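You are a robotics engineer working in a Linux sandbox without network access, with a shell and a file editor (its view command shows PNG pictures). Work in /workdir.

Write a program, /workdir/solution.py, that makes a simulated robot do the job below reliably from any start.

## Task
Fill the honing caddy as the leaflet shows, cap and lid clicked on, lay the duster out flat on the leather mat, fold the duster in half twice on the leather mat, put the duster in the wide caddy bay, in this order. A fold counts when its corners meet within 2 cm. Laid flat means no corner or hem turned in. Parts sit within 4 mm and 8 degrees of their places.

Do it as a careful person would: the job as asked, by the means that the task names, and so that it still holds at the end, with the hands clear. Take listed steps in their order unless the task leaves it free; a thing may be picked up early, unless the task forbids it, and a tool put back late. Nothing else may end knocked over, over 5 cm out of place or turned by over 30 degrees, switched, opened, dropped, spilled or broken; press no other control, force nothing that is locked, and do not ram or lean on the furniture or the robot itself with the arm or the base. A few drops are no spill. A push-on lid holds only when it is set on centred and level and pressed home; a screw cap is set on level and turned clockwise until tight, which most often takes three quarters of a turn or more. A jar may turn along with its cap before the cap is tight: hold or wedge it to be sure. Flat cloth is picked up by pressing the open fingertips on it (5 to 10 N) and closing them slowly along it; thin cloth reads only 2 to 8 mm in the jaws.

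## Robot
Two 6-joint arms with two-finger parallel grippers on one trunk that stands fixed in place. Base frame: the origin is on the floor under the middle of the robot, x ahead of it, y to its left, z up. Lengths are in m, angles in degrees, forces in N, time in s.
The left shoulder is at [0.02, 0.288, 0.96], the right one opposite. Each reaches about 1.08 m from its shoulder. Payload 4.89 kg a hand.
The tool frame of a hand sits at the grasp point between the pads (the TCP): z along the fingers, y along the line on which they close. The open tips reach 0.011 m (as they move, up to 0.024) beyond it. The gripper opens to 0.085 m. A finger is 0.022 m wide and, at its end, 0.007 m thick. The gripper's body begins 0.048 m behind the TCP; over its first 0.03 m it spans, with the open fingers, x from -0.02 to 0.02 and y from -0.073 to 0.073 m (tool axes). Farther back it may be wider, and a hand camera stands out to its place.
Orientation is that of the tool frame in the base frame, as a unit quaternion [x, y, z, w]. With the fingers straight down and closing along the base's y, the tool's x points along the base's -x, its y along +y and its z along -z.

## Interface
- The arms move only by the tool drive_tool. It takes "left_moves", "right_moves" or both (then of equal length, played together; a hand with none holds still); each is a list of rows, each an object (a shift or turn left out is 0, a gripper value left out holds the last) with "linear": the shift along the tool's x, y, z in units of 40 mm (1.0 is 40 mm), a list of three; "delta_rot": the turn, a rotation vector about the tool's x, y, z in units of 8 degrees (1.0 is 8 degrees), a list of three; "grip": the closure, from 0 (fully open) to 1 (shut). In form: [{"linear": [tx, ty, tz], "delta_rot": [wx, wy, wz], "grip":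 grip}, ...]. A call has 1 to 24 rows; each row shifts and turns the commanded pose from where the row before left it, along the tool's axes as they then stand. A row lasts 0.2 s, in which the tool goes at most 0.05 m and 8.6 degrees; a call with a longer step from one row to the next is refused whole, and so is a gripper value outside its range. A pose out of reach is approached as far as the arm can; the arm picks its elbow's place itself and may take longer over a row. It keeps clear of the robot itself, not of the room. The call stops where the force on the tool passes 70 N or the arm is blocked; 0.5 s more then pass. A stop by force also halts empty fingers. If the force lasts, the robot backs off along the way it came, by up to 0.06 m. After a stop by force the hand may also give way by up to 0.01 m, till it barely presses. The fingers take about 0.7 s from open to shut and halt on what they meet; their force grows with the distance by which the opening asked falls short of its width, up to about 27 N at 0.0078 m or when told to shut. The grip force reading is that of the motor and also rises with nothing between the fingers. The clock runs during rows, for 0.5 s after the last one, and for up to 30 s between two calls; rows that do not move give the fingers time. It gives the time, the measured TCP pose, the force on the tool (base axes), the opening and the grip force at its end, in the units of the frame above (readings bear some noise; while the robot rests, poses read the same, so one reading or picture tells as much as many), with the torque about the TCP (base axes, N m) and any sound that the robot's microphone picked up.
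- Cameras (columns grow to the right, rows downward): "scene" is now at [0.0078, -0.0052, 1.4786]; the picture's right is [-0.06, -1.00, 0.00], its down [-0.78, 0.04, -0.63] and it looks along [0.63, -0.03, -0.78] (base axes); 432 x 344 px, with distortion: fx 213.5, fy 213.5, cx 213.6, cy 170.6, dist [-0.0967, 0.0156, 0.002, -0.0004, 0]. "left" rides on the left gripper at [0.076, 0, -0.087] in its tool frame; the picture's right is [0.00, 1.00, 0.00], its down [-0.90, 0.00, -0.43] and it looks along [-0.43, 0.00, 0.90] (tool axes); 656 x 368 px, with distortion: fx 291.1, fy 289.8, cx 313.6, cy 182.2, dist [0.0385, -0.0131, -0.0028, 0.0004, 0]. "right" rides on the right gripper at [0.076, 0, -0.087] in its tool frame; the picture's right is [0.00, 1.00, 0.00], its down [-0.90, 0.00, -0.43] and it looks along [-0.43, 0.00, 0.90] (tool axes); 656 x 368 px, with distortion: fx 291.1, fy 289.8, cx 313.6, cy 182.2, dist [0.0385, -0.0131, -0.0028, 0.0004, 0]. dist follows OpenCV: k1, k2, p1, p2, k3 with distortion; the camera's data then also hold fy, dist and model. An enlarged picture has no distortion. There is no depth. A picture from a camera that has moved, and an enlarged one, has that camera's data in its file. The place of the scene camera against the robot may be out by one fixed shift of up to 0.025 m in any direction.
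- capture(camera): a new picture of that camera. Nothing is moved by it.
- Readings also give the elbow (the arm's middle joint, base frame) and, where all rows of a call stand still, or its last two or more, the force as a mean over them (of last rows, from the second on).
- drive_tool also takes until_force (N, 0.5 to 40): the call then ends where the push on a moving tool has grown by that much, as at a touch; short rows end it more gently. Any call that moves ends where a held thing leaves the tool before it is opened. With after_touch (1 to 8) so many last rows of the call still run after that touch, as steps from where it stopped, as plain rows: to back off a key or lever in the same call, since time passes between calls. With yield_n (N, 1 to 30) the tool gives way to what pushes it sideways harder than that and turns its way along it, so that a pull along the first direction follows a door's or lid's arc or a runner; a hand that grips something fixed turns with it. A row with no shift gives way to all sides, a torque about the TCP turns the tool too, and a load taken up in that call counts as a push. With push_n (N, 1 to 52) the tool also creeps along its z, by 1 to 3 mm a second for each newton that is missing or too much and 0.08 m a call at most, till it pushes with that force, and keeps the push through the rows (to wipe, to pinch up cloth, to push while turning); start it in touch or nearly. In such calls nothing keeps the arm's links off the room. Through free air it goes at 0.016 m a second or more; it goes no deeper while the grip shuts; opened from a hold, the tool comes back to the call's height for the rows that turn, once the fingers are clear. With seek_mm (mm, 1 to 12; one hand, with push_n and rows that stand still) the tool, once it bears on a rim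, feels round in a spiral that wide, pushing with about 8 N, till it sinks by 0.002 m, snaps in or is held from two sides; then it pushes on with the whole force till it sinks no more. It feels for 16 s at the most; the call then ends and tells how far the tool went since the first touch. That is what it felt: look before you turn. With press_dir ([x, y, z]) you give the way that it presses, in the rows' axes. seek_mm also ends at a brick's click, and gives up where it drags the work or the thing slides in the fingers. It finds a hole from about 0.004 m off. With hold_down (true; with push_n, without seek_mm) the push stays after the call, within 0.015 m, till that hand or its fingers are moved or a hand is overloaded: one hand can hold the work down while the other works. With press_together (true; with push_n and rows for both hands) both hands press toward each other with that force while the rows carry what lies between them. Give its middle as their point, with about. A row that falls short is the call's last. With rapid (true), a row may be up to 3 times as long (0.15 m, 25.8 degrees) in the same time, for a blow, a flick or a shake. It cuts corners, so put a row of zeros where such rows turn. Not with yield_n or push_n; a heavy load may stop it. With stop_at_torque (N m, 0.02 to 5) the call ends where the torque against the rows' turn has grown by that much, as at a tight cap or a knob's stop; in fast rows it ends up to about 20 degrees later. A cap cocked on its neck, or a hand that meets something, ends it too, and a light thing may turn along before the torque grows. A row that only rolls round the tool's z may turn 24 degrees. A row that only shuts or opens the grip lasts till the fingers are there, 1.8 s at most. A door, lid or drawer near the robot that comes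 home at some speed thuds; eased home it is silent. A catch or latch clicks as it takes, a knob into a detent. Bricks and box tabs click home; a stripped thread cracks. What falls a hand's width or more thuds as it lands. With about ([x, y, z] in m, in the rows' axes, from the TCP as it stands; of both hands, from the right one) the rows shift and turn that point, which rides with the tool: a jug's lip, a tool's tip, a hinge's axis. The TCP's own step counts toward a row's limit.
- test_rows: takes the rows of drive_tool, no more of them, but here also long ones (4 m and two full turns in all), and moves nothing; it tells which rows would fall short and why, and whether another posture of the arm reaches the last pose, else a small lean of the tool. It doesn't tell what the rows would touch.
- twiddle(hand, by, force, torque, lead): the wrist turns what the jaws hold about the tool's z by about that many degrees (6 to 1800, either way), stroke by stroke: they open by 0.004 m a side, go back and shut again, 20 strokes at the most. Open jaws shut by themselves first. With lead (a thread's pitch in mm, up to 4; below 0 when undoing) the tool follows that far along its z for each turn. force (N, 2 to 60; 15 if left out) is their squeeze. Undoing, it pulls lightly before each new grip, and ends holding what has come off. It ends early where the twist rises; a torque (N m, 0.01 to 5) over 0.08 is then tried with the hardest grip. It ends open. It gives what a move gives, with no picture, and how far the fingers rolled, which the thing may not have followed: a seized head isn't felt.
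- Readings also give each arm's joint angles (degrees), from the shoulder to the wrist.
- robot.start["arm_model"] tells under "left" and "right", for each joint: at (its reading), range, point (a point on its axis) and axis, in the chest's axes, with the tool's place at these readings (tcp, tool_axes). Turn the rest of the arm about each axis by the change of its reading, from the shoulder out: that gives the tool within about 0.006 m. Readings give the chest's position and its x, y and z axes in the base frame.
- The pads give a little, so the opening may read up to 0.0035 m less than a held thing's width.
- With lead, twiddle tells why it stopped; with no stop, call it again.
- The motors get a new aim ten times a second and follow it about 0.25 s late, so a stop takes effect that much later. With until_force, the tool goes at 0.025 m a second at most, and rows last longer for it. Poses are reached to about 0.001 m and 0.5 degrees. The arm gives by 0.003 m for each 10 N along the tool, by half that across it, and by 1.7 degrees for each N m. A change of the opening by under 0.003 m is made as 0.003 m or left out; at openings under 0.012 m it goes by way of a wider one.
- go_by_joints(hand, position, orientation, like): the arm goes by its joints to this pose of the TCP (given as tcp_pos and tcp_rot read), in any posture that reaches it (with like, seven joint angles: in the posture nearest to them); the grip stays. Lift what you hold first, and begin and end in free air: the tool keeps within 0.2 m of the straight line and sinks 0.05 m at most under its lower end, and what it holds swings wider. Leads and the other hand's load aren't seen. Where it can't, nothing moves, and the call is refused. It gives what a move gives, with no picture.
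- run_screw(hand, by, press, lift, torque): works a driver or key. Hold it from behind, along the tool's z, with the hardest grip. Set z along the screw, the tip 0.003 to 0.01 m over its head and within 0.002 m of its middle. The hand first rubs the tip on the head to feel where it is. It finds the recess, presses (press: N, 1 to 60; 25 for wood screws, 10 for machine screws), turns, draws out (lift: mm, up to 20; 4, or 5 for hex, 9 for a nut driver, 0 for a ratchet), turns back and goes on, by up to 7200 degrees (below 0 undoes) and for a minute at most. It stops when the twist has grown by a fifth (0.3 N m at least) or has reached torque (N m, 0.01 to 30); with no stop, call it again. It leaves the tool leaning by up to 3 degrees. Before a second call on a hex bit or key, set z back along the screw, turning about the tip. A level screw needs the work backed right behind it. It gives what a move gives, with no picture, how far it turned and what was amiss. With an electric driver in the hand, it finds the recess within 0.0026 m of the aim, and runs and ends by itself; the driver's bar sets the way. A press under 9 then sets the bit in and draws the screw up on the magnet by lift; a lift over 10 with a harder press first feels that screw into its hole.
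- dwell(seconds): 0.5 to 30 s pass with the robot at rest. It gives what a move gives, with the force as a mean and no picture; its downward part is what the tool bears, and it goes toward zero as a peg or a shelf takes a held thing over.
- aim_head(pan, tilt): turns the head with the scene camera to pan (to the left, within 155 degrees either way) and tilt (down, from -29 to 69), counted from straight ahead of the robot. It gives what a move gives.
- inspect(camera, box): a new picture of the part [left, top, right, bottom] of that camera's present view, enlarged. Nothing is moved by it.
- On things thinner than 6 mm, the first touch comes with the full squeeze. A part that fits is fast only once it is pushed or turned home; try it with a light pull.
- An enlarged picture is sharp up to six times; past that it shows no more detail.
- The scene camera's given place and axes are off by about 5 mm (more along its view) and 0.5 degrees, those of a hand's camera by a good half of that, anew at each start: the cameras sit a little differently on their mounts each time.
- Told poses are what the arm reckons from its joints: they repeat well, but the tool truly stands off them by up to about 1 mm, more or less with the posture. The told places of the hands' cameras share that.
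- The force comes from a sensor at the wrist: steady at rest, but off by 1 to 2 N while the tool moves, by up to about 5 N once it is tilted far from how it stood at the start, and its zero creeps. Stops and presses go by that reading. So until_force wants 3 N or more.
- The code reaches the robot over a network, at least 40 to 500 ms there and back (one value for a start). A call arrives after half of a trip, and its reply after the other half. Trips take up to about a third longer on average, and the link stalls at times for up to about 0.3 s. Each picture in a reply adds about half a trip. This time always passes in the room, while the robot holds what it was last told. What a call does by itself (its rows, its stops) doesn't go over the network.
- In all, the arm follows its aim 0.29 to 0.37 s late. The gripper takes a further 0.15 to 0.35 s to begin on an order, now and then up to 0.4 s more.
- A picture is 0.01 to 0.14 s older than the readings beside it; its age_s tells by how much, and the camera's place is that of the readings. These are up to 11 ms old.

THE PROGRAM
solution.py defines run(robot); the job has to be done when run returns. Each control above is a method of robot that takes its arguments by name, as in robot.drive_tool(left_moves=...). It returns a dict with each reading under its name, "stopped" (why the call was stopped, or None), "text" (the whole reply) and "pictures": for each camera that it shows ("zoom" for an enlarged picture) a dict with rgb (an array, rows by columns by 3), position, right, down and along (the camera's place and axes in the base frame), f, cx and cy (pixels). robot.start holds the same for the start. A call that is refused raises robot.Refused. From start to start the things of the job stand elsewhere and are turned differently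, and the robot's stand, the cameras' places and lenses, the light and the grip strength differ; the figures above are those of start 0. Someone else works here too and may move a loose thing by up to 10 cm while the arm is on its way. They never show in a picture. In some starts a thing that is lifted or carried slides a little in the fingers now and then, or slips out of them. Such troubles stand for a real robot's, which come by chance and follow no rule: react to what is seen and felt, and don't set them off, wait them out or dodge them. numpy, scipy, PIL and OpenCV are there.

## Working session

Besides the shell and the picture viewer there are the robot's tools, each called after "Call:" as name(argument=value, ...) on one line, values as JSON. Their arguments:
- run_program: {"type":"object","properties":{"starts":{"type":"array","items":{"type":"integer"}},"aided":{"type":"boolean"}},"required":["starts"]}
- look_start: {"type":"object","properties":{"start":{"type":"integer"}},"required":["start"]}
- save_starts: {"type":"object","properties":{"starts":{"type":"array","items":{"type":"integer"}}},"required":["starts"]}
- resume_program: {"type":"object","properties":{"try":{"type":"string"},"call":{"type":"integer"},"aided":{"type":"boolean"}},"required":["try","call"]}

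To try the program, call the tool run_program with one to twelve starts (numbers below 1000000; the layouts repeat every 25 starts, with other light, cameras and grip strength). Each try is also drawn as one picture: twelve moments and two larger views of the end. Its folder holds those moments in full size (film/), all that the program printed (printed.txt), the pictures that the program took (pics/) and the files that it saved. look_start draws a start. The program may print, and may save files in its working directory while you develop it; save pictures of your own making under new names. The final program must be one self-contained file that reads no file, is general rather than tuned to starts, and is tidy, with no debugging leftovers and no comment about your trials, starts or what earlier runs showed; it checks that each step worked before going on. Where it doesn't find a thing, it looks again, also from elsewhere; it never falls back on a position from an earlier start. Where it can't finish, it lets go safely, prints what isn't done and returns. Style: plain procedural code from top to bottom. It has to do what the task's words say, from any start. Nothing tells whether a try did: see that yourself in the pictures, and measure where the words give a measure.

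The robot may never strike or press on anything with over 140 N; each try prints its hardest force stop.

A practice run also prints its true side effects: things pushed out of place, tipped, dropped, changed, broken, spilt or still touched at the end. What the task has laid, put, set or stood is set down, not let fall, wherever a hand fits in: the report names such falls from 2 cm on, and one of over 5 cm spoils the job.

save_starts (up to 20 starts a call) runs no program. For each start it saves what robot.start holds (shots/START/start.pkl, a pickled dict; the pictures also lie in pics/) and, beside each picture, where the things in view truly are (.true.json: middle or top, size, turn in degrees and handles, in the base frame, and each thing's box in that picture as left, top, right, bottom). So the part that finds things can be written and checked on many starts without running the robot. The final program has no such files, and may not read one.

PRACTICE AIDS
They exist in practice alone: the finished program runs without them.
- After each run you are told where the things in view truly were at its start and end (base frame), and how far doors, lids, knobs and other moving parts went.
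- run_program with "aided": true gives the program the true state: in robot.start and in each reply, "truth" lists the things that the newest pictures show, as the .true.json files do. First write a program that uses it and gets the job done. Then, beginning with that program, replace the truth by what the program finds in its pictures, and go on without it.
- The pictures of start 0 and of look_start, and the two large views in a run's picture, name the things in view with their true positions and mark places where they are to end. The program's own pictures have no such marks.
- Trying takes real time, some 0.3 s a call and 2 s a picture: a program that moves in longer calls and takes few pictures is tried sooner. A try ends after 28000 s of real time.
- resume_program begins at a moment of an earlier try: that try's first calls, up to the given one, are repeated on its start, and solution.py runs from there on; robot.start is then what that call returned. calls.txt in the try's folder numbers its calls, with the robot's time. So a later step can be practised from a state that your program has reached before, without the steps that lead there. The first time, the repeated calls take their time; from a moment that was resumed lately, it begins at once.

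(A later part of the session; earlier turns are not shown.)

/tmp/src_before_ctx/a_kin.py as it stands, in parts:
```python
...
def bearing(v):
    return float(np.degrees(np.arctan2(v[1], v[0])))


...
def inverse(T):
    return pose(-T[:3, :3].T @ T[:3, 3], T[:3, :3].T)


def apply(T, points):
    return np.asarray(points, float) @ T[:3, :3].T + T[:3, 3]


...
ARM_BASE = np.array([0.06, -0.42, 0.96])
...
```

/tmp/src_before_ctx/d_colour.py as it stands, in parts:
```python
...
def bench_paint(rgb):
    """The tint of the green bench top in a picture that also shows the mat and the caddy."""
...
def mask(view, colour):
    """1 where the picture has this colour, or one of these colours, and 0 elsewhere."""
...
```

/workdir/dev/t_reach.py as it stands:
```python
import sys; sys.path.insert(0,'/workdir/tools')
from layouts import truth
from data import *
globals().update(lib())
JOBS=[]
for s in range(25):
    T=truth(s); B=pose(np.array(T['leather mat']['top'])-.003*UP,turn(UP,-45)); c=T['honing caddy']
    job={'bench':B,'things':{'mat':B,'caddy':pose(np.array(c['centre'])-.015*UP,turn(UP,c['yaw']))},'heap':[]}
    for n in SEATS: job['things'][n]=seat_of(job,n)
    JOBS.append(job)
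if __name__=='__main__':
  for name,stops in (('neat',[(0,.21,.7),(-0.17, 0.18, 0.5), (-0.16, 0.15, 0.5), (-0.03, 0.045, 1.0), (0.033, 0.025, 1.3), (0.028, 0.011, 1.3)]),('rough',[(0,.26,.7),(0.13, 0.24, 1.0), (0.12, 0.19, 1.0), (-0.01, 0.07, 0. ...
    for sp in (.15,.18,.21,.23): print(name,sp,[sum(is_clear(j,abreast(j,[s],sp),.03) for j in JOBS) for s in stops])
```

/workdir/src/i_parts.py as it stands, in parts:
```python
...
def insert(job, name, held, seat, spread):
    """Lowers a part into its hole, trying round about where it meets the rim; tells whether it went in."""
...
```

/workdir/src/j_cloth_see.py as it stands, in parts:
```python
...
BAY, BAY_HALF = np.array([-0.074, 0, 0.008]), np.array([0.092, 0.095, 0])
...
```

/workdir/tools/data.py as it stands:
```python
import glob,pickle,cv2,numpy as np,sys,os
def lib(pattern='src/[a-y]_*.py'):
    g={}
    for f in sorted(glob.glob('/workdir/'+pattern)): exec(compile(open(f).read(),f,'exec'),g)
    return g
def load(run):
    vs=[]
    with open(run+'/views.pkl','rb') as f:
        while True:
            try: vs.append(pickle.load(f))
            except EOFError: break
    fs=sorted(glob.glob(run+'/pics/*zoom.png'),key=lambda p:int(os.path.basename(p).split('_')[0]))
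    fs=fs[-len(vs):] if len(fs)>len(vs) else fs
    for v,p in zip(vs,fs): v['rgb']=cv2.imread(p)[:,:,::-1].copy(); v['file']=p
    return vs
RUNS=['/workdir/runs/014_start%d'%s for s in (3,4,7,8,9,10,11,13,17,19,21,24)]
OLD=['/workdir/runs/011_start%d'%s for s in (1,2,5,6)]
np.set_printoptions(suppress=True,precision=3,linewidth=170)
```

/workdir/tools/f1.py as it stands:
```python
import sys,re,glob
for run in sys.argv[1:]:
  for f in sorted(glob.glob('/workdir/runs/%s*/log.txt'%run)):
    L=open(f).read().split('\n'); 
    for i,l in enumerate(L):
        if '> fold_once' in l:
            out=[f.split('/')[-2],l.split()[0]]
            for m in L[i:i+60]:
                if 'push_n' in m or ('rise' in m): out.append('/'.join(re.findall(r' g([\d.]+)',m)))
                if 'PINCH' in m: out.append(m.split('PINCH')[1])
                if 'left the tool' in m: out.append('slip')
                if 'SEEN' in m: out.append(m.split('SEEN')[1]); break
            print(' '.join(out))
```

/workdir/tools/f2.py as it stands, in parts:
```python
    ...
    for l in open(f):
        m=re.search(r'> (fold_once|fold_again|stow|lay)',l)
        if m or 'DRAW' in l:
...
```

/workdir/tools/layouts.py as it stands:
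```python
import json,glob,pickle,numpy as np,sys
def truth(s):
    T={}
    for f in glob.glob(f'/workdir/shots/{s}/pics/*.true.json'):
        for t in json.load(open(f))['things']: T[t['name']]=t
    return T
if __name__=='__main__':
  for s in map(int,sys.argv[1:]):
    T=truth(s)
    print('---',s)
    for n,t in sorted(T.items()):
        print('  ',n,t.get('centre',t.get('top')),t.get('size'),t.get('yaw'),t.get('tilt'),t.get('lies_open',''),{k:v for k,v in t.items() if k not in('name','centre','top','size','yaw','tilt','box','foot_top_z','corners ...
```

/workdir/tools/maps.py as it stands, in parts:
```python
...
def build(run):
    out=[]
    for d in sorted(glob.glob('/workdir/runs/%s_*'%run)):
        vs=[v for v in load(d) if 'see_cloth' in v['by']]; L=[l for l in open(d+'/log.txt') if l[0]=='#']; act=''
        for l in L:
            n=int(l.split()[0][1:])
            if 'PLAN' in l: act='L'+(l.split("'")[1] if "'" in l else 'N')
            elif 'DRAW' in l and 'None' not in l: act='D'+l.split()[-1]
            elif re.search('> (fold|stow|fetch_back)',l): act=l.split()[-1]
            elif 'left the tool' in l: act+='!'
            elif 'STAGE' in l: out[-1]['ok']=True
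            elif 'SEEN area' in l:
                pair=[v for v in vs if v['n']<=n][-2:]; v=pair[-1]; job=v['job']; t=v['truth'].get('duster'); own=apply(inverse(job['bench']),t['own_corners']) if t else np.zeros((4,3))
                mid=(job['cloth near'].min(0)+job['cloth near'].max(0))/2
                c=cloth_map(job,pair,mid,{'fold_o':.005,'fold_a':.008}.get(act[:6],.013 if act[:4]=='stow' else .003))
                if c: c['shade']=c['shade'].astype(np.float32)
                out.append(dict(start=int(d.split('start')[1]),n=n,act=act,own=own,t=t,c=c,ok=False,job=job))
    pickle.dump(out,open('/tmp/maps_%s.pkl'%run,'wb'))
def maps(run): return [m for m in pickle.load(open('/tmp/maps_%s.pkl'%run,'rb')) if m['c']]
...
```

```bash
cd /workdir; cat tools/pic.py; cat > dev/t_bay.py <<'EOF'
from t_reach import *
for s,j in enumerate(JOBS):
    c=inverse(j['bench'])@j['things']['caddy']; print(s,apply(c,BAY)[:2].round(3),round(bearing(c[:,0])),'shoulder',apply(inverse(j['bench']),ARM_BASE)[:2].round(2))
EOF
cat > dev/t_124.py <<'EOF'
import sys; sys.path.insert(0,'/workdir/tools')
from data import *
globals().update(lib())
V=load('/workdir/runs/057_start124')
for v in V[:5]: print(v['camera'],v['paint'],bench_paint(v['rgb']))
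ims=[np.hstack([cv2.resize(v['rgb'],(520,400)),cv2.resize(np.dstack([mask(v,c) for c in ('wood','yellow','leather')])*255,(520,400)).astype(np.uint8)]) for v in V[1:3]]
cv2.imwrite('/workdir/pics/m1.png',np.vstack(ims)[:,:,::-1])
EOF
cd dev; python t_bay.py; python t_124.py; cat ../src/c_cam.py
```

```text
import sys; sys.path.insert(0,'/workdir/tools')
from data import *
# pic.py cols height run sel... ; sel = call number or name of the calling function
os.system("rm -f /workdir/pics/m1.png"); ims=[]; c,H=int(sys.argv[1]),int(sys.argv[2]); W=H*16//9+2
for a in sys.argv[3:]:
    if a[0]=='0' and '_' in a or 'start' in a: vs=load('/workdir/runs/'+a); run=a; continue
    for v in vs:
        if str(v['n']) in a.split(',') or set(a.split(','))&set(v['by']) or a=='all':
            im=v['rgb'][:,:,::-1]; im=cv2.resize(im,(int(im.shape[1]*H/im.shape[0]),H),interpolation=cv2.INTER_AREA); im=np.pad(im,((0,0),(0,W-im.shape[1]),(0,0)))
            cv2.putText(im,'%s #%d'%(run[4:],v['n']),(3,13),0,.45,(255,255,255),1); ims.append(im)
while len(ims)%c: ims.append(0*ims[0])
cv2.imwrite('/workdir/pics/m1.png',np.vstack([np.hstack(ims[k:k+c]) for k in range(0,len(ims),c)]))
0 [ 0.292 -0.095] 3 shoulder [-0.06 -0.78]
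1 [ 0.287 -0.133] 0 shoulder [-0.11 -0.78]
2 [ 0.464 -0.099] 179 shoulder [-0.06 -0.83]
3 [ 0.306 -0.12 ] -2 shoulder [-0.06 -0.88]
4 [ 0.299 -0.13 ] 3 shoulder [-0.06 -0.78]
5 [ 0.286 -0.12 ] 0 shoulder [-0.06 -0.88]
6 [ 0.283 -0.102] 3 shoulder [-0.16 -0.83]
7 [ 0.286 -0.121] 0 shoulder [-0.06 -0.78]
8 [ 0.279 -0.117] 0 shoulder [-0.06 -0.78]
9 [ 0.283 -0.122] 1 shoulder [-0.06 -0.88]
10 [ 0.283 -0.083] -3 shoulder [-0.06 -0.88]
11 [ 0.275 -0.103] -4 shoulder [-0.06 -0.78]
12 [ 0.276 -0.131] 2 shoulder [-0.06 -0.78]
13 [ 0.285 -0.101] -1 shoulder [-0.11 -0.73]
14 [ 0.302 -0.09 ] -3 shoulder [-0.06 -0.78]
15 [ 0.284 -0.106] -3 shoulder [-0.06 -0.78]
16 [ 0.299 -0.106] -1 shoulder [-0.06 -0.78]
17 [ 0.28  -0.085] -5 shoulder [-0.06 -0.83]
18 [ 0.286 -0.12 ] 0 shoulder [-0.06 -0.83]
19 [ 0.292 -0.113] 4 shoulder [-0.06 -0.78]
20 [ 0.283 -0.135] 0 shoulder [-0.06 -0.88]
21 [ 0.291 -0.088] -4 shoulder [-0.06 -0.88]
22 [ 0.28  -0.129] 1 shoulder [-0.06 -0.83]
23 [ 0.292 -0.122] 2 shoulder [-0.06 -0.78]
24 [ 0.287 -0.12 ] 0 shoulder [-0.06 -0.88]
scene [-0.09  -0.138  4.543] [-0.09  -0.138  4.543]
right [-0.08  -0.137  5.399] [-0.08  -0.137  5.399]
right [-0.08  -0.137  5.399] [-0.075 -0.138  5.397]
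right [-0.08  -0.137  5.399] [-0.073 -0.137  5.389]
right [-0.08  -0.137  5.399] [-0.076 -0.134  5.369]


# ---------------------------------------------------------------- cameras

CAMERA_MOUNT = pose([0.0762, 0, -0.0866], np.array([[0, 1, 0], [-0.9028, 0, -0.43], [-0.43, 0, 0.9028]]).T)
FINGER_MARK = np.array([0.011, 0.0468, 0.008])


def told_camera_pose(picture):
    axes = np.column_stack([picture["right"], picture["down"], picture["along"]])
    return pose(picture["position"], Rotation.from_matrix(axes).as_matrix())


def project(view, points):
    q = apply(inverse(view["pose"]), points)
    return q[..., :2] / np.maximum(q[..., 2:], 1e-3) * view["f"] + view["centre"]


def rays(view, pixels):
    flat = (np.asarray(pixels, float) - view["centre"]) / view["f"]
    return unit(np.concatenate([flat, np.ones_like(flat[..., :1])], -1)) @ view["pose"][:3, :3].T


def on_level(view, pixels, height):
    eye, way = view["pose"][:3, 3], rays(view, pixels)
    return eye + way * (height - eye[2]) / np.minimum(way[..., 2:], -1e-3)


def look(job, camera, points=None, margin=1.1):
    """An undistorted picture, enlarged to just hold the given points."""
    lens = job["robot"].start["pictures"][camera]
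    size = np.array(lens["rgb"].shape[1::-1])
    middle, half = size / 2, size / 2
    if points is not None:
        told = job["head"] if camera == "scene" else tcp(job, camera) @ CAMERA_MOUNT
        whole = {"pose": told @ job["mount error"][camera], "f": lens["f"], "centre": (lens["cx"], lens["cy"])}
        pixels = np.clip(project(whole, points), 0, size)
        half = half * np.clip(margin * np.max(np.ptp(pixels, axis=0) / size), 1 / 6, 1)
        middle = np.clip((pixels.min(0) + pixels.max(0)) / 2, half, size - half)
    box = np.round([*(middle - half), *(middle + half)]).astype(int).tolist()
    picture = job["robot"].inspect(camera=camera, box=box)["pictures"]["zoom"]
    told = told_camera_pose(picture)
    if camera not in job["paint"]:
        job["paint"][camera] = bench_paint(picture["rgb"])
    return {"camera": camera, "rgb": picture["rgb"].astype(np.float32), "paint": job["paint"][camera],
            "f": picture["f"], "centre": np.array([picture["cx"], picture["cy"]]),
            "told": told, "pose": told @ job["mount error"][camera],
            "hands": {hand: (tcp(job, hand), gap(job, hand)) for hand in ("left", "right")}}


def box_corners(middle, half):
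    return np.array(middle) + np.array(half) * np.array(list(itertools.product((-1, 1), repeat=3)))


def viewing_pose(points, sight, distance, camera_side):
    """The tool pose whose camera sees the points along this line of sight, as clear of the fingers as may be."""
    eye, axes = np.mean(points, axis=0) - distance * unit(sight), tool_axes(sight, camera_side)
    seen = (points - eye) @ axes
    axes = axes @ turn([0, 1, 0], np.clip(np.degrees(np.arctan2(seen[:, 0], seen[:, 2])).max() - 4, 16, 30))
    return pose(eye - axes @ CAMERA_MOUNT[:3, 3], axes)


def go_and_look(job, hand, points, distance, sight=-UP, camera_side=None):
    """A picture of the points, taken from as near to the wished line of sight as the arm gets."""
    target, solids = np.mean(points, axis=0), obstacles(job)
    outward = unit((target - ARM_BASE * [1, 1 if hand == "right" else -1, 1]) * [1, 1, 0])
    camera_side = -job["bench"][:3, 1] if camera_side is None else camera_side
    for lean, swing in itertools.product((0, 0.12, 0.25, 0.4, 0.6, 0.8, 1.1, 1.5), (0, 30, -30, 60)):
        T = viewing_pose(points, unit(sight) + lean * turn(UP, swing) @ outward, distance, camera_side)
        joints = solve_arm(hand, T, spare=10)
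        if joints is not None and distance_to(solids, arm_balls(hand, joints, 0.085)) > 0.02:
            if travel(job, hand, T, opening=0.085, rest=2):
                return look(job, hand, points)
    return None
```

View /workdir/pics/m1.png

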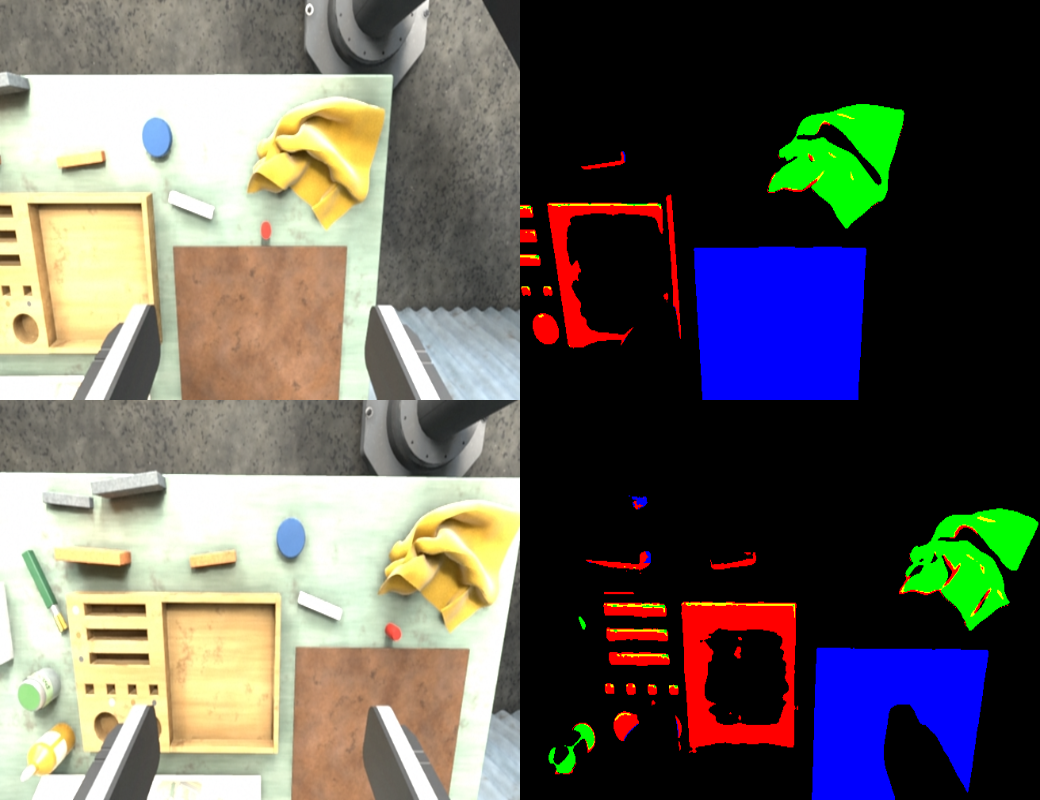

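```bash
cd /workdir; cat > dev/t_bright.py <<'EOF'
import sys; sys.path.insert(0,'/workdir/tools')
from data import *
out={}
for d in sorted(glob.glob('/workdir/runs/0[1-5]*')):
    try:
        with open(d+'/views.pkl','rb') as f:
            for _ in range(2): v=pickle.load(f)
        if v['camera']=='right' and v['by'][1]=='survey': out[int(d.split('start')[1])]=(v['paint'][2],d[-12:])
    except Exception as e: pass
print(len(out),[(s,round(float(b[0]),2)) for s,b in sorted(out.items(),key=lambda x:x[1])])
print([b[1] for s,b in sorted(out.items(),key=lambda x:x[1])][-6:])
V=load('/workdir/runs/057_start124'); im=cv2.resize(V[2]['rgb'],(520,400),interpolation=cv2.INTER_AREA)
for n,(x,y) in dict(bay=(220,270),top=(155,240),stone=(90,154),slip=(212,158),white=(318,205),grey=(130,83),bench=(200,100),bench2=(330,230),cloth=(490,135),cloth2=(455,210)).items(): print(n,im[y,x])
EOF
cd dev; python t_bright.py; cat ../src/f_see.py
```

```text
72 [(7, 4.26), (119, 4.32), (118, 4.35), (27, 4.38), (74, 4.39), (123, 4.39), (126, 4.4), (120, 4.42), (76, 4.42), (5, 4.43), (68, 4.43), (35, 4.43), (70, 4.44), (26, 4.44), (83, 4.45), (117, 4.46), (30, 4.47), (80, 4.47), (128, 4.47), (115, 4.47), (73, 4.48), (110, 4.48), (8, 4.48), (65, 4.49), (71, 4.5), (62, 4.5), (111, 4.5), (75, 4.5), (13, 4.5), (11, 4.51), (4, 4.51), (131, 4.52), (17, 4.52), (103, 4.52), (107, 4.52), (129, 4.53), (6, 4.54), (130, 4.55), (77, 4.55), (79, 4.55), (72, 4.56), (69, 4.56), (116, 4.56), (113, 4.57), (31, 4.57), (10, 4.58), (133, 4.59), (82, 4.6), (132, 4.61), (64, 4.61), (121, 4.61), (112, 4.61), (102, 4.61), (78, 4.63), (9, 4.63), (84, 4.63), (37, 4.63), (3, 4.65), (114, 4.68), (105, 4.69), (125, 4.7), (127, 4.72), (106, 4.72), (2, 4.72), (66, 4.72), (67, 4.73), (122, 4.74), (63, 4.8), (85, 4.82), (81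, 4.92), (0, 4.95), (124, 5.4)]
['057_start122', '/050_start63', '/051_start85', '/051_start81', 's/043_start0', '057_start124']
bay [253 239 152]
top [255 255 178]
stone [254 252 157]
slip [253 232 141]
white [254 254 254]
grey [232 236 229]
bench [254 255 255]
bench2 [205 226 196]
cloth [255 209  96]
cloth2 [251 212 133]


# ---------------------------------------------------------------- finding things in pictures

LYING = [0.01, 0.01, 0, 0, 0, 8]


def clear_area(view):
    """1 where the hand's own fingers don't cover the picture."""
    if "clear" not in view:
        view["clear"] = np.pad(np.ones(np.array(view["rgb"].shape[:2]) - 8, np.float32), 4)
        if view["camera"] != "scene":
            T, opening = view["hands"][view["camera"]]
            half, tip = opening / 2, tip_reach(opening)
            finger = np.array([(x, half + y, tip - z) for z, wide, out in ((0, 0.011, 0.007), (0.012, 0.009, 0.013), (0.06, 0.012, 0.016))
                               for x in (-wide, wide) for y in (0, out)])
            for side in (1, -1):
                ring = cv2.convexHull(project(view, apply(T, finger * [1, side, 1])).astype(np.int32))
                cv2.fillConvexPoly(view["clear"], ring, 0)
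                cv2.polylines(view["clear"], [ring], True, 0, int(0.02 * view["f"]))
    return view["clear"]


def pixel_size(view, points):
    return ((points - view["pose"][:3, 3]) @ view["pose"][:3, 2]) / view["f"]


def in_sight(view, points, solids):
    toward = unit(view["pose"][:3, 3] - points)
    along = points[:, None] + np.arange(0.002, 0.13, 0.007)[:, None] * toward[:, None]
    hidden = (distances(solids, along.reshape(-1, 3)).reshape(len(points), -1) < -0.0008).any(1)
    return ~hidden & (sample(clear_area(view), project(view, points)) > 0.99)


def outline(view, corners, count):
    """Points along the silhouette of a convex body, and the way out of it in the picture."""
    pixels = project(view, corners)
    ring = cv2.convexHull(pixels.astype(np.float32), returnPoints=False)[:, 0]
    ring = np.append(ring, ring[0])
    sides = np.diff(pixels[ring], axis=0)
    marks = np.concatenate([[0], np.cumsum(norm(sides) + 1e-6)])
    at = np.interp((np.arange(count) + 0.5) / count * marks[-1], marks, np.arange(len(ring)))
    k = at.astype(int)
    return corners[ring[k]] + (at % 1)[:, None] * np.diff(corners[ring], axis=0)[k], unit(sides[k, ::-1] * [1, -1])


def find_edges(view, pixels, normals, colour, reach):
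    """How many pixels along each normal the colour ends, and how clear that edge is (0 to 1)."""
    offsets = np.arange(-int(reach) - 7, int(reach) + 8)
    lines = np.array([(pixels + side * normals[:, ::-1] * [1, -1])[:, None] + offsets[:, None] * normals[:, None]
                      for side in (-1.5, 0, 1.5)])
    inside = sample(mask(view, colour), lines).mean(0)
    change = ndimage.correlate1d(inside, np.array([1, 1, 1, 0.5, 0, -0.5, -1, -1, -1]) / 3.5, axis=1, mode="nearest")
    change *= ndimage.minimum_filter1d(sample(clear_area(view), lines[1]), 5, axis=1)
    slope = norm(ndimage.gaussian_filter1d(sample(view["rgb"], lines).mean(0), 1.0, axis=1, order=1))
    found = offsets[np.argmax(change * (1 - 0.4 * (offsets / offsets[-1]) ** 2), axis=1)].astype(float)
    for width in (3.5, 2.5):
        weights = slope ** 4 * np.clip(width - np.abs(offsets - found[:, None]), 0, 1) + 1e-12
        found = weights @ offsets / weights.sum(1)
    return found, (change.max(1) > 0.5) * np.clip(weights.max(1) ** 0.25 / 6, 0, 1)


def nudged(T, middle, axes, twist):
    spin = Rotation.from_rotvec(axes @ np.radians(twist[3:])).as_matrix()
    return pose(middle + axes @ twist[:3] + spin @ (T[:3, 3] - middle), spin @ T[:3, :3])


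def settle(misses, slack, start=0.0):
    """The twist within its slack that best zeroes misses(twist), which gives misses and their weights."""
    slack, twist = np.array(slack, float), np.zeros(len(slack)) + start
    free = np.flatnonzero(slack)
    first, weights = misses(twist)
    slopes = np.array([(misses(twist + 0.01 * slack * np.eye(len(slack))[k])[0] - first) * 100 for k in free]).T
    step = np.zeros(len(free))
    for scale in np.geomspace(max(2.0, np.abs(first[weights > 0]).max(initial=0)), 2.0, 6):
        trust = weights / (1 + ((first + slopes @ step) / scale) ** 2)
        step = np.linalg.solve(slopes.T * trust @ slopes + np.eye(len(free)),
                               -slopes.T * trust @ first - twist[free] / slack[free])
    twist[free] += step * slack[free]
    return twist


def fit(job, views, name, T, slack, reach, axes=np.eye(3)):
    """Moves a thing till its outline lies on the edges in the pictures.

    Gives the pose, the share of its visible outline that matches, and how much outline was visible."""
    others, first, twist = things_as_solids(job, [name]), T, np.zeros(6)
    middle = apply(T, SHAPES[name]["middle"])
    for share in (1, 0.5, 0.2, 0):
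        solids, marks = stack_solids(others + solids_of(name, T)), []
        for view, (corners, colour) in itertools.product(views, SHAPES[name]["pieces"]):
            size = pixel_size(view, apply(T, corners.mean(0)))
            if size * view["f"] < 0.04:
                continue
            points, normals = outline(view, apply(T, corners), 64 if corners is SHAPES[name]["pieces"][0][0] else 32)
            seen = in_sight(view, points, solids)
            if seen.sum() > 3:
                points, normals, pixels = points[seen], normals[seen], project(view, points[seen])
                found, clear = find_edges(view, pixels, normals, colour, max(share * reach, 0.002) / size)
                lit = np.where(points[:, 2] < BENCH_HEIGHT + 0.005, 0.4, 1.0)
                blur = max(0.5, 0.003 * max(0.1, SHAPES[name]["span"]) / size)
                marks.append((view, points, normals, pixels + found[:, None] * normals, clear * lit, blur, lit))
        if not marks:
            return T, 0.0, 0.0
        back = inverse(T)

        def misses(twist):
            move = nudged(first, middle, axes, twist) @ back
            return (np.concatenate([((project(view, apply(move, points)) - edges) * normals).sum(1) / blur
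                                    for view, points, normals, edges, _, blur, _ in marks]),
                    np.concatenate([mark[4] for mark in marks]))

        twist = settle(misses, slack, twist)
        T = nudged(first, middle, axes, twist)
    left, weights = misses(twist)
    match = np.average((np.abs(left) < 4) & (weights > 0), weights=np.concatenate([mark[6] for mark in marks]))
    return T, float(match), len(left) / 64


def guesses(job, view, name, axes, level):
    """Poses at which the thing's silhouette would cover a patch of its colour, each with a score."""
    corners, colour = SHAPES[name]["pieces"][0]
    seen = mask(view, colour) * clear_area(view)
    patches, count = ndimage.label(cv2.medianBlur(seen, 5) > 0)
    lying = resting(name, axes, level * UP)
    key, margin = apply(lying, corners.mean(0)), max(0.003, 0.035 * SHAPES[name]["span"])
    yaws = [0] if SHAPES[name]["round"] and abs(axes[2, 2]) > 0.9 else range(0, 360, 10)
    seen = cv2.GaussianBlur(seen, (0, 0), 1.5)
    found = []
    for label in np.flatnonzero(np.bincount(patches.ravel())[1:] > 25) + 1:
        patch = np.argwhere(patches == label)[:, ::-1]
        spot = on_level(view, patch.mean(0), key[2])
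        size = pixel_size(view, spot)
        if len(patch) * size ** 2 < (0.13 * SHAPES[name]["span"]) ** 2:
            continue
        patch = patch[np.all(patch % max(1, int(np.sqrt(len(patch) / 250))) == 0, axis=1)]
        if "bench" in job:
            patch = patch[within(job["bench"], FREE_TOP, on_level(view, patch, key[2]))]
        for yaw in yaws if len(patch) else ():
            T = pose(spot, turn(UP, yaw)) @ shifted(lying, -key)
            points, normals = outline(view, apply(T, corners), 40)
            ring = patch[:, None] + project(view, points) - project(view, spot)
            scores = (sample(seen, ring - margin / size * normals) - 0.7 * sample(seen, ring + margin / size * normals)).mean(1)
            found.append((scores.max(), shifted(T, on_level(view, patch[scores.argmax()], key[2]) - spot)))
    return found


def overlaps(job, name, T, depth):
    if name in ("mat", "caddy"):
        return False
    middle, hull = SHAPES[name]["middle"], SHAPES[name]["hull"]
    filling = np.vstack([middle + share * (hull - middle) for share in (0, 0.35, 0.7, 1)])
    return distances(obstacles(job, [name, "duster"]), apply(T, filling)).min() < -depth


def search(job, views, name, ways=None, levels=None, hunch=None):
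    """The pose of a thing that may be anywhere in these pictures, or None."""
    levels = levels or [job["bench"][2, 3] if "bench" in job else BENCH_HEIGHT]
    found = [guess for view in views for axes in ways or ways_to_lie(name)[:1] for level in levels
             for guess in guesses(job, view, name, axes, level)] + ([] if hunch is None else [(1, hunch)])
    tried, best, best_merit = [], None, 0.1
    for score, T in sorted(found, key=lambda guess: -guess[0]):
        if score < 0.35 or len(tried) == 8:
            break
        if any(norm(T[:3, 3] - other_T[:3, 3]) < 0.025 and norm(turn_between(T, other_T)) < 35 for other_T in tried):
            continue
        if overlaps(job, name, T, 0.008):
            continue
        tried.append(T)
        T, match, seen = fit(job, views, name, T, [0.02, 0.02, 0, 0, 0, 15], 0.005 + 0.06 * SHAPES[name]["span"])
        merit = (match - 0.5) * np.sqrt(seen)
        if merit > best_merit and not overlaps(job, name, T, 0.003):
            best, best_merit = T, merit
    return best


def find_dots(job, view, caddy, reach):
    """The caddy's coloured dots that show in the picture: their numbers and their pixels."""
    places = apply(caddy, DOTS)
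    steps = np.arange(-reach - 0.007, reach + 0.0071, 0.0004)
    grid = np.stack([*np.meshgrid(steps, steps), np.zeros((len(steps),) * 2)], -1)
    radii = norm(np.stack(np.meshgrid(*[np.arange(-17, 18) * 0.4] * 2), -1))
    disc, ring = (radii < 3.3) / (radii < 3.3).sum(), (abs(radii - 6.3) < 0.6) / (abs(radii - 6.3) < 0.6).sum()
    numbers, pixels = [], []
    for k in np.flatnonzero(in_sight(view, places, stack_solids(things_as_solids(job, ["caddy"]) + solids_of("caddy", caddy)))):
        patch = project(view, places[k] + grid)
        colour = list(GRADES.values())[k % 3]
        dot = sample(mask(view, "orange") if colour == "orange" else 1 - mask(view, "wood yellow orange"), patch)
        clear = sample(clear_area(view), patch)
        scores = cv2.filter2D(dot * clear, -1, disc) - cv2.filter2D(np.maximum(dot, 1 - clear), -1, ring)
        scores[norm(grid) > reach] = 0
        if scores.max() < 0.8:
            continue
        centre = places[k] + grid[np.unravel_index(scores.argmax(), scores.shape)]
        rim = np.array([heading(angle) for angle in range(0, 360, 15)])
        spokes = np.arange(0.002, 0.0071, 0.0002)
        for _ in range(3):
            colours = sample(view["rgb"], project(view, centre + rim[:, None] * spokes[:, None]))
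            slope = norm(ndimage.gaussian_filter1d(colours, 2.0, axis=1, order=1, mode="nearest")) ** 3 + 1e-9
            centre = centre + 2 * np.mean(rim * (slope @ spokes / slope.sum(1))[:, None], axis=0)
        numbers.append(int(k))
        pixels.append(project(view, centre))
    return numbers, np.reshape(pixels, (-1, 2))


def caddy_by_dots(job, view, caddy, slack, reach):
    """The caddy's pose refined by its dots, and how many of them were seen."""
    numbers, pixels = find_dots(job, view, caddy, reach)
    if not numbers:
        return caddy, 0
    middle, blur = apply(caddy, DOTS.mean(0)), max(0.3, 0.00015 / pixel_size(view, apply(caddy, DOTS[numbers[0]])))

    def misses(twist):
        seen = project(view, apply(nudged(caddy, middle, np.eye(3), twist), DOTS[numbers]))
        return (seen - pixels).ravel() / blur, np.ones(pixels.size)

    twist = settle(misses, slack)
    return nudged(caddy, middle, np.eye(3), twist), int((norm(misses(twist)[0].reshape(-1, 2)) < 5).sum())


def finger_mark(views, side):
    """Where the bright band on an open finger seems to end, in the tool frame."""
    y, z = np.meshgrid(np.arange(-0.012, 0.012, 0.0001), np.arange(-0.022, 0.016, 0.0001))
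    grid = (FINGER_MARK + np.dstack([0 * y, y, z])) * [1, side, 1]
    patch = np.mean([sample(view["rgb"], project(dict(view, pose=view["told"]), apply(view["hands"]["right"][0], grid)))
                     for view in views], axis=(0, 3))
    across = ndimage.gaussian_filter1d(patch[:60].mean(0), 4, order=1)
    edge = 15 + np.argmax(across[15:-53] - across[68:])
    band, pad = patch[:, edge + 8:edge + 30].mean(1), patch[:, edge - 15:edge - 6].mean(1)
    return grid[np.argmin(ndimage.gaussian_filter1d(band - pad, 6, order=1)), edge + 26]


def calibrate(job, wide_views, near_views):
    """How the camera truly sits on the hand, from the fingers and the caddy's dots; also the caddy's pose."""
    caddy = job["things"]["caddy"]
    sightings = [(view, *find_dots(job, view, caddy, 0.013)) for view in wide_views + near_views]
    sightings = [sighting for sighting in sightings if len(sighting[1]) > 3]
    lens = {"pose": CAMERA_MOUNT, "f": 300.0, "centre": 0}
    fingers = project(lens, [finger_mark(wide_views, side) for side in (1, -1)])

    def misses(twist):
        error = nudged(np.eye(4), 0, np.eye(3), twist[:6])
        dots = apply(nudged(caddy, caddy[:3, 3], np.eye(3), twist[6:12]), DOTS)
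        found = [project(dict(lens, pose=CAMERA_MOUNT @ error), [FINGER_MARK, FINGER_MARK * [1, -1, 1]]) - fingers]
        for (view, numbers, pixels), play in zip(sightings, twist[12:].reshape(-1, 6)):
            eye = view["told"] @ error @ nudged(np.eye(4), 0, np.eye(3), play)
            found.append(project(dict(view, pose=eye), dots[numbers]) - pixels)
        return np.vstack(found).ravel() / 0.25, np.ones(np.vstack(found).size)

    slack = [0.003] * 3 + [0.3] * 3 + [0.01, 0.01, 0.003, 0, 0, 2] + ([0.0003] * 3 + [0.03] * 3) * len(sightings)
    twist = settle(misses, slack)
    return nudged(np.eye(4), 0, np.eye(3), twist[:6]), nudged(caddy, caddy[:3, 3], np.eye(3), twist[6:12])
```

```bash
cd /workdir; python - <<'EOF'
import re
s=open('/workdir/tools/maps.py').read(); print(s)
EOF
sed -i 's/fetch_back/shake_out/' tools/maps.py; sed -i 's/(fold_once|fold_again|stow|lay)/(fold_once|fold_again|stow|lay|shake_out)/' tools/f2.py; awk '/> fold_again/,/SEEN/' runs/057_start126/log.txt | cut -c1-200 | head -30
```

```text
import sys; sys.path.insert(0,'/workdir/tools')
from data import *
import re,glob
globals().update(lib())
# maps.py RUN : caches the cloth maps of a run in /tmp/maps_RUN.pkl ; import for show()
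def build(run):
    out=[]
    for d in sorted(glob.glob('/workdir/runs/%s_*'%run)):
        vs=[v for v in load(d) if 'see_cloth' in v['by']]; L=[l for l in open(d+'/log.txt') if l[0]=='#']; act=''
        for l in L:
            n=int(l.split()[0][1:])
            if 'PLAN' in l: act='L'+(l.split("'")[1] if "'" in l else 'N')
            elif 'DRAW' in l and 'None' not in l: act='D'+l.split()[-1]
            elif re.search('> (fold|stow|fetch_back)',l): act=l.split()[-1]
            elif 'left the tool' in l: act+='!'
            elif 'STAGE' in l: out[-1]['ok']=True
            elif 'SEEN area' in l:
                pair=[v for v in vs if v['n']<=n][-2:]; v=pair[-1]; job=v['job']; t=v['truth'].get('duster'); own=apply(inverse(job['bench']),t['own_corners']) if t else np.zeros((4,3))
                mid=(job['cloth near'].min(0)+job['cloth near'].max(0))/2
                c=cloth_map(job,pair,mid,{'fold_o':.005,'fold_a':.008}.get(act[:6],.013 if act[:4]=='stow' else .003))
                if c: c['shade']=c['shade'].astype(np.float32)
                out.append(dict(start=int(d.split('start')[1]),n=n,act=act,own=own,t=t,c=c,ok=False,job=job))
    pickle.dump(out,open('/tmp/maps_%s.pkl'%run,'wb'))
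def maps(run): return [m for m in pickle.load(open('/tmp/maps_%s.pkl'%run,'rb')) if m['c']]
def tile(m,k=.62,R=150,hems=True):
    c=m['c']; mid=(c['rim'].min(0)+c['rim'].max(0))/2; x,y=((mid-c['origin'])[:2]*1000).astype(int)+200
    sh=c['shade'].mean(0); sh=sh-np.median(sh[c['area']]); im=np.pad(np.clip(140+250*sh,20,255)*c['area'],200)[y-R:y+R,x-R:x+R][::-1]
    im=cv2.cvtColor(cv2.resize(im.astype(np.uint8),None,fx=k,fy=k,interpolation=cv2.INTER_AREA),cv2.COLOR_GRAY2BGR)
    P=lambda p:(int(((p[0]-mid[0])*1000+R)*k),int((R-(p[1]-mid[1])*1000)*k))
    cv2.rectangle(im,P((-.153,-.153)),P((.153,.153)),(0,90,160),1)
    for h in hems_of(c) if hems else ():
        x,y=P(h['ends'].mean(0)-h['outward']*.03); cv2.putText(im,'%d/%d'%(1000*h['length'],1000*h['fault']),(x-20,y+4),0,.34,(0,255,255),1)
    for j,p in enumerate(m['own']): cv2.circle(im,P(p),3,[(0,0,255),(255,0,0),(0,255,0),(255,255,255)][j],1)
    cv2.putText(im,'%d #%d %s %.2f%s'%(m['start'],m['n'],m['act'],share_shown(c),' OK'*m['ok']),(2,9),0,.34,(255,255,255),1); m['P']=P
    return im
def sheet(ims,cols):
    ims=list(ims)
    while len(ims)%cols: ims.append(0*ims[0])
    cv2.imwrite('/workdir/pics/m1.png',np.vstack([np.hstack(ims[k:k+cols]) for k in range(0,len(ims),cols)]))
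if __name__=='__main__': build(sys.argv[1])

#214 > fold_again
#215  . 431.8 {'rapid': True} r9 [527.3 -94.8 812.9] F[-1.   0.3 -1.3] g40.5/0.2 
#215  > roll_up left
#216   . 434.7 {'rapid': True} l11 [565.   21.5 834.4] F[ 0.  -0.5  0.6] g46.4/0.1 
#217   . 436.3 {} l5 [563.3  21.5 778.9] F[-0.1 -0.6  0.9] g46.4/0.1 
#218   . 438.1 {'until_force': 5} l5 [564.5  21.2 766.2] F[-0.8 -0.3  1.6] g46.4/0.0 !! stopped in row 5 (left hand): touch
#219   . 441.8 {'push_n': 6} l12 [588.4  -5.4 767.5] F[-1.3  1.5  6.6] g13.6/0.8 
#220   . 442.6 {} l1 [588.6  -5.5 769.8] F[ 0.1 -0.5  0.5] g12.8/0.1 
#221   . 444.5 {} l2 [588.6  -5.5 769.8] F[ 0.1 -0.7  0.3] g2.9/42.9 
#221   PINCH ok l2.9/43N
#221  < roll_up True 
#222  . 447.2 {} l10 [572.2  19.7 802.9] F[-1.8  1.   2.1] g2.4/42.5 
#223  . 450.0 {} r11 [592.9 -18.6 782.4] F[-1.9 -0.2 -1.6] g40.5/0.1 
#224  . 452.5 {} l9 [562.8  22.8 769.8] F[-1.4  1.1  2.8] g2.4/42.2 r9 [629.6 -49.9 780. ] F[-1.6  0.1 -1.4] g40.5/0.0 
#225  . 454.6 {} r7 [619.  -59.4 768.2] F[-0.8  0.9 -1.6] g1.5/43.2 
#225  PINCH ok r1.5/43N l2.4/43N
#226  . 460.1 {} l24 [700.1 149.7 804.3] F[-2.   1.   2.6] g2.4/42.8 r24 [752.3  59.5 814. ] F[-1.1 -0.2 -0.3] g1.5/42.8 
#227  . 461.7 {} l5 [715.8 159.7 769.4] F[-1.9  0.9  3. ] g2.4/43.0 r5 [763.3  68.6 782.8] F[-0.8  0.1  0.1] g1.5/43.2 
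#228  . 463.4 {} r5 [779.4  83.8 785. ] F[-0.8 -0.4 -0.4] g45.5/0.0 
#229  . 466.1 {} r10 [800.  102.3 822.4] F[-0.4  0.2 -1. ] g45.5/0.1 
#230  CLOTH down [[29,112,28],[64,97,9],[65,98,11],[29,118,5]] sides [43  2 42 24] 0.24 top 32.0 real 1484
#231  . 467.8 {} l5 [721.1 151.6 780.8] F[-1.5  1.5  2.6] g30.4/0.0 
#232  . 469.9 {} l7 [697.5 189.6 840.2] F[-1.8  1.1  2.5] g30.4/0.0 
#232 < fold_again None 
#233 . 472.0 {'rapid': True} l7 [ 329.8  358.8 1031.1] F[ 0.3 -0.9  0.7] g30.4/0.0 
#234 . 474.5 {'rapid': True} r9 [ 693.5  -19.2 1063.6] F[-0.3  0.4  0.1] g85.1/0.3 
#236 . 476.1 {'rapid': True} r4 [ 635.    94.5 1064.6] F[ 0.1 -0.5  0.9] g85.1/0.1 
#237 CLOTH seen [[34,114,11],[64,97,9],[65,98,11],[35,120,5]] sides [35  2 38  8] 0.26 top 21.0 real 1504
#237 SEEN area 0.25 121/3 120/11 134/20 118/6 XY [35  1 37  6 35 37] 3D 37
```

```bash
cd /workdir; python tools/maps.py 057; python tools/step.py 057 fold_again 135 260 6
```

```text
(no output)
```

View /workdir/pics/m1.png

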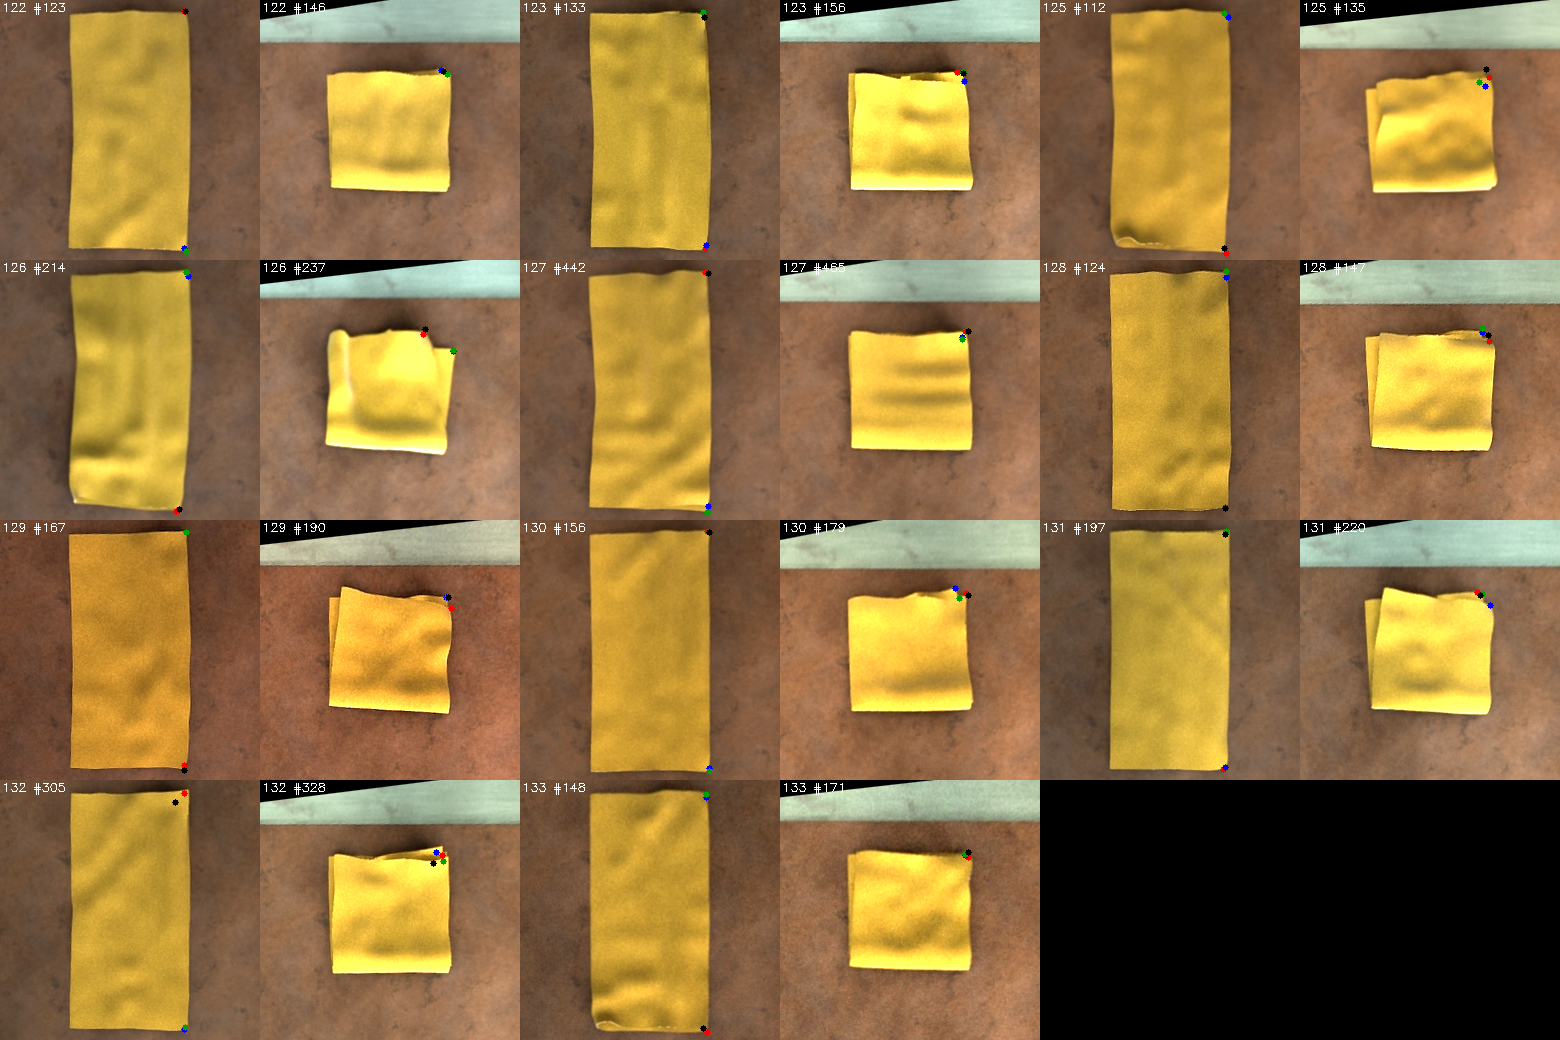

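```bash
cd /workdir; awk '/> fold_once/,/SEEN/' runs/057_start126/log.txt | cut -c1-200 | head -30; python tools/f1.py 057; python tools/pic.py 4 220 057_start126 202,203,206,214 057_start125 100,101,104,112 057_start133 136,137,140,148 057_start122 111,112,115,123
```

```text
#190 > fold_once
#191  . 384.8 {'rapid': True} r5 [596. -32. 835.] F[-0.3  0.   0.3] g42.5/0.1 
#192  . 388.6 {'rapid': True} l12 [752.6 130.7 832.5] F[-0.3 -0.5  0.8] g42.0/0.0 
#193  . 390.3 {} l5 [753.7 129.7 780.6] F[ 0.4 -0.7  0.8] g42.0/0.0 r5 [595.5 -30.7 779.2] F[-0.4 -0.6  0.3] g42.5/0.1 
#194  . 392.0 {'until_force': 5} r5 [595.2 -31.7 765.8] F[-0.7  0.5  1.8] g42.9/0.4 !! stopped in row 5 (right hand): touch
#195  . 393.2 {'until_force': 5} l5 [754.2 129.6 777.8] F[-0.3 -0.6  2.5] g42.0/0.6 !! stopped in row 3 (left hand): touch
#196  . 394.7 {'push_n': 8} l4 [754.6 129.5 777.4] F[-1.1  1.   8.5] g42.5/2.1 r4 [595.2 -31.6 765.6] F[-2.1 -1.   9.4] g42.9/1.0 
#197  . 396.1 {'push_n': 8} l4 [754.4 130.4 776.8] F[0.2 0.  8.3] g42.5/0.9 r4 [595.2 -31.6 765.6] F[-1.9 -0.5  7.2] g42.9/0.6 
#198  . 397.6 {'push_n': 8} l4 [754.5 130.2 776.6] F[0.4 0.4 8.5] g42.5/1.1 r4 [595.3 -31.6 765.7] F[-1.9 -0.4  7.1] g42.9/1.5 
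#199  . 399.1 {'push_n': 8} l4 [754.8 129.7 776.5] F[ 0.5 -0.1  7.7] g42.5/1.5 r4 [595.3 -31.6 765.6] F[-2.2 -1.2  9.1] g42.9/1.1 
#200  . 400.5 {'push_n': 8} l4 [754.3 129.4 776.2] F[ 0.8 -0.4  7.6] g42.5/1.7 r4 [595.3 -31.7 765.6] F[-2.4 -1.   9.4] g42.9/1.1 
#201  . 408.2 {'push_n': 8} l8 [754.1 129.2 779.4] F[-0.1 -1.5  8.3] g1.5/37.7 r8 [595.9 -31.3 767.8] F[ 0.3 -0.6  6.8] g1.5/43.0 
#202  . 409.7 {} l4 [754.  128.9 783.3] F[ 0.  -0.3 -0.2] g1.5/42.9 r4 [595.5 -31.4 772.9] F[-0.2  0.   0.1] g1.5/43.1 
#202  PINCH ok r1.5/43N l1.5/43N
#205  . 415.5 {} l24 [786.8 112.6 842.6] F[-0.5  0.5  2.1] g1.5/42.5 r24 [629.1 -46.  841. ] F[-0.1 -0.8  0.9] g1.5/42.6 
#206  . 418.1 {} l10 [715.  183.8 767.6] F[-1.3  0.9  2.5] g1.5/42.5 r10 [557.6  25.4 766.8] F[ 0.5 -0.9  1. ] g1.5/43.2 
#207  CLOTH down [[47,-134,8],[59,110,9],[58,114,10],[49,-132,8]] sides [244   4 246   3] 0.49 top 17.0 real 1339
#208  . 419.7 {} l4 [721.7 177.  779.3] F[-1.7  1.4  2.2] g29.7/0.0 r4 [564.4  18.7 778.7] F[ 0.2 -0.6  0.6] g29.7/0.1 
#209  . 422.0 {} l8 [690.  208.7 838.5] F[-1.6  1.1  2. ] g29.7/0.1 r8 [532.8  50.1 837.1] F[ 0.  -0.7  1. ] g29.7/0.0 
#209 < fold_once None 
#210 . 424.9 {'rapid': True} l11 [ 330.7  361.7 1028.4] F[ 0.  -0.4  0.4] g29.7/0.0 
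#211 . 427.1 {'rapid': True} r7 [ 717.2   -0.9 1066.3] F[-0.6  0.9  0.6] g85.1/0.1 
#213 . 428.9 {'rapid': True} r4 [ 628.4   89.5 1066.8] F[ 0.1 -0.3  1.1] g85.1/0.1 
#214 CLOTH seen [[47,-134,8],[60,110,9],[58,114,10],[51,-132,8]] sides [244   5 246   4] 0.49 top 14.0 real 1356
#214 SEEN area 0.50 121/6 254/9 121/6 237/17 XY [244   4 246   4 248 241] 3D 247
057_start122 #99 42.2/42.2 42.9/42.2 42.2/42.2 42.2/42.2 42.2/42.2 2.0/2.0  ok r2.0/31N l2.0/31N  area 0.51 122/2 249/7 123/6 245/4 XY [246   3 249   1 249 246] 3D 248
057_start123 #112 42.4/42.4 42.4/42.4 2.4/2.0  ok r2.0/41N l2.4/4N  area 0.51 122/4 250/9 122/6 242/5 XY [  4 243   5 241 246 238] 3D 246
057_start125 #88 42.0/42.4 42.4/42.4 42.4/42.4 42.0/42.4 42.0/42.4 2.4/1.6  ok r1.6/40N l2.4/8N  area 0.51 121/4 254/8 122/8 245/10 XY [245   6 245   4 249 240] 3D 248
057_start126 #190 42.5/42.9 42.5/42.9 42.5/42.9 42.5/42.9 42.5/42.9 1.5/1.5  ok r1.5/43N l1.5/43N  area 0.50 121/6 254/9 121/6 237/17 XY [244   4 246   4 248 241] 3D 247
057_start127 #422 42.5/42.8 3.1/2.7  ok r2.4/2N l2.4/3N  area 0.51 122/2 250/5 121/6 242/7 XY [243   6 248   3 250 242] 3D 249
057_start128 #100 42.0/42.4 42.4/42.4 42.4/42.4 42.4/42.4 42.4/42.4 2.5/2.5  ok r2.5/5N l2.5/5N  area 0.51 121/6 249/6 122/5 246/2 XY [239   6 246   1 245 240] 3D 246
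057_start129 #144 42.0/42.3 42.0/42.9 42.0/42.3 42.0/42.3 2.4/2.1  ok r2.1/13N l2.4/4N  area 0.51 120/4 246/7 124/4 244/3 XY [242   0 247   5 242 247] 3D 246
057_start130 #136 42.2/41.9 1.9/4.5  ok r1.9/22N l1.9/21N  area 0.52 122/2 252/3 123/5 247/2 XY [246   4 248   2 250 245] 3D 249
057_start131 #173 42.4/42.4 42.8/42.4 42.0/42.8 42.4/42.8 42.4/42.8 3.6/2.4  ok r2.4/4N l2.0/22N  area 0.51 121/4 249/4 123/4 247/3 XY [  2 245   3 244 247 242] 3D 246
057_start132 #281 42.5/42.5 42.8/42.5 42.5/41.9 42.5/41.9 42.5/42.5 2.0/3.2  ok r2.0/23N l2.0/23N  area 0.51 122/3 251/5 123/3 243/3 XY [245   2 234  13 243 236] 3D 245
057_start133 #126 42.0/42.4 42.4/42.4 42.0/42.4 2.0/1.6  ok r1.6/43N l2.0/43N  area 0.52 122/5 256/7 125/8 245/10 XY [244   4 243   6 248 240] 3D 247
```

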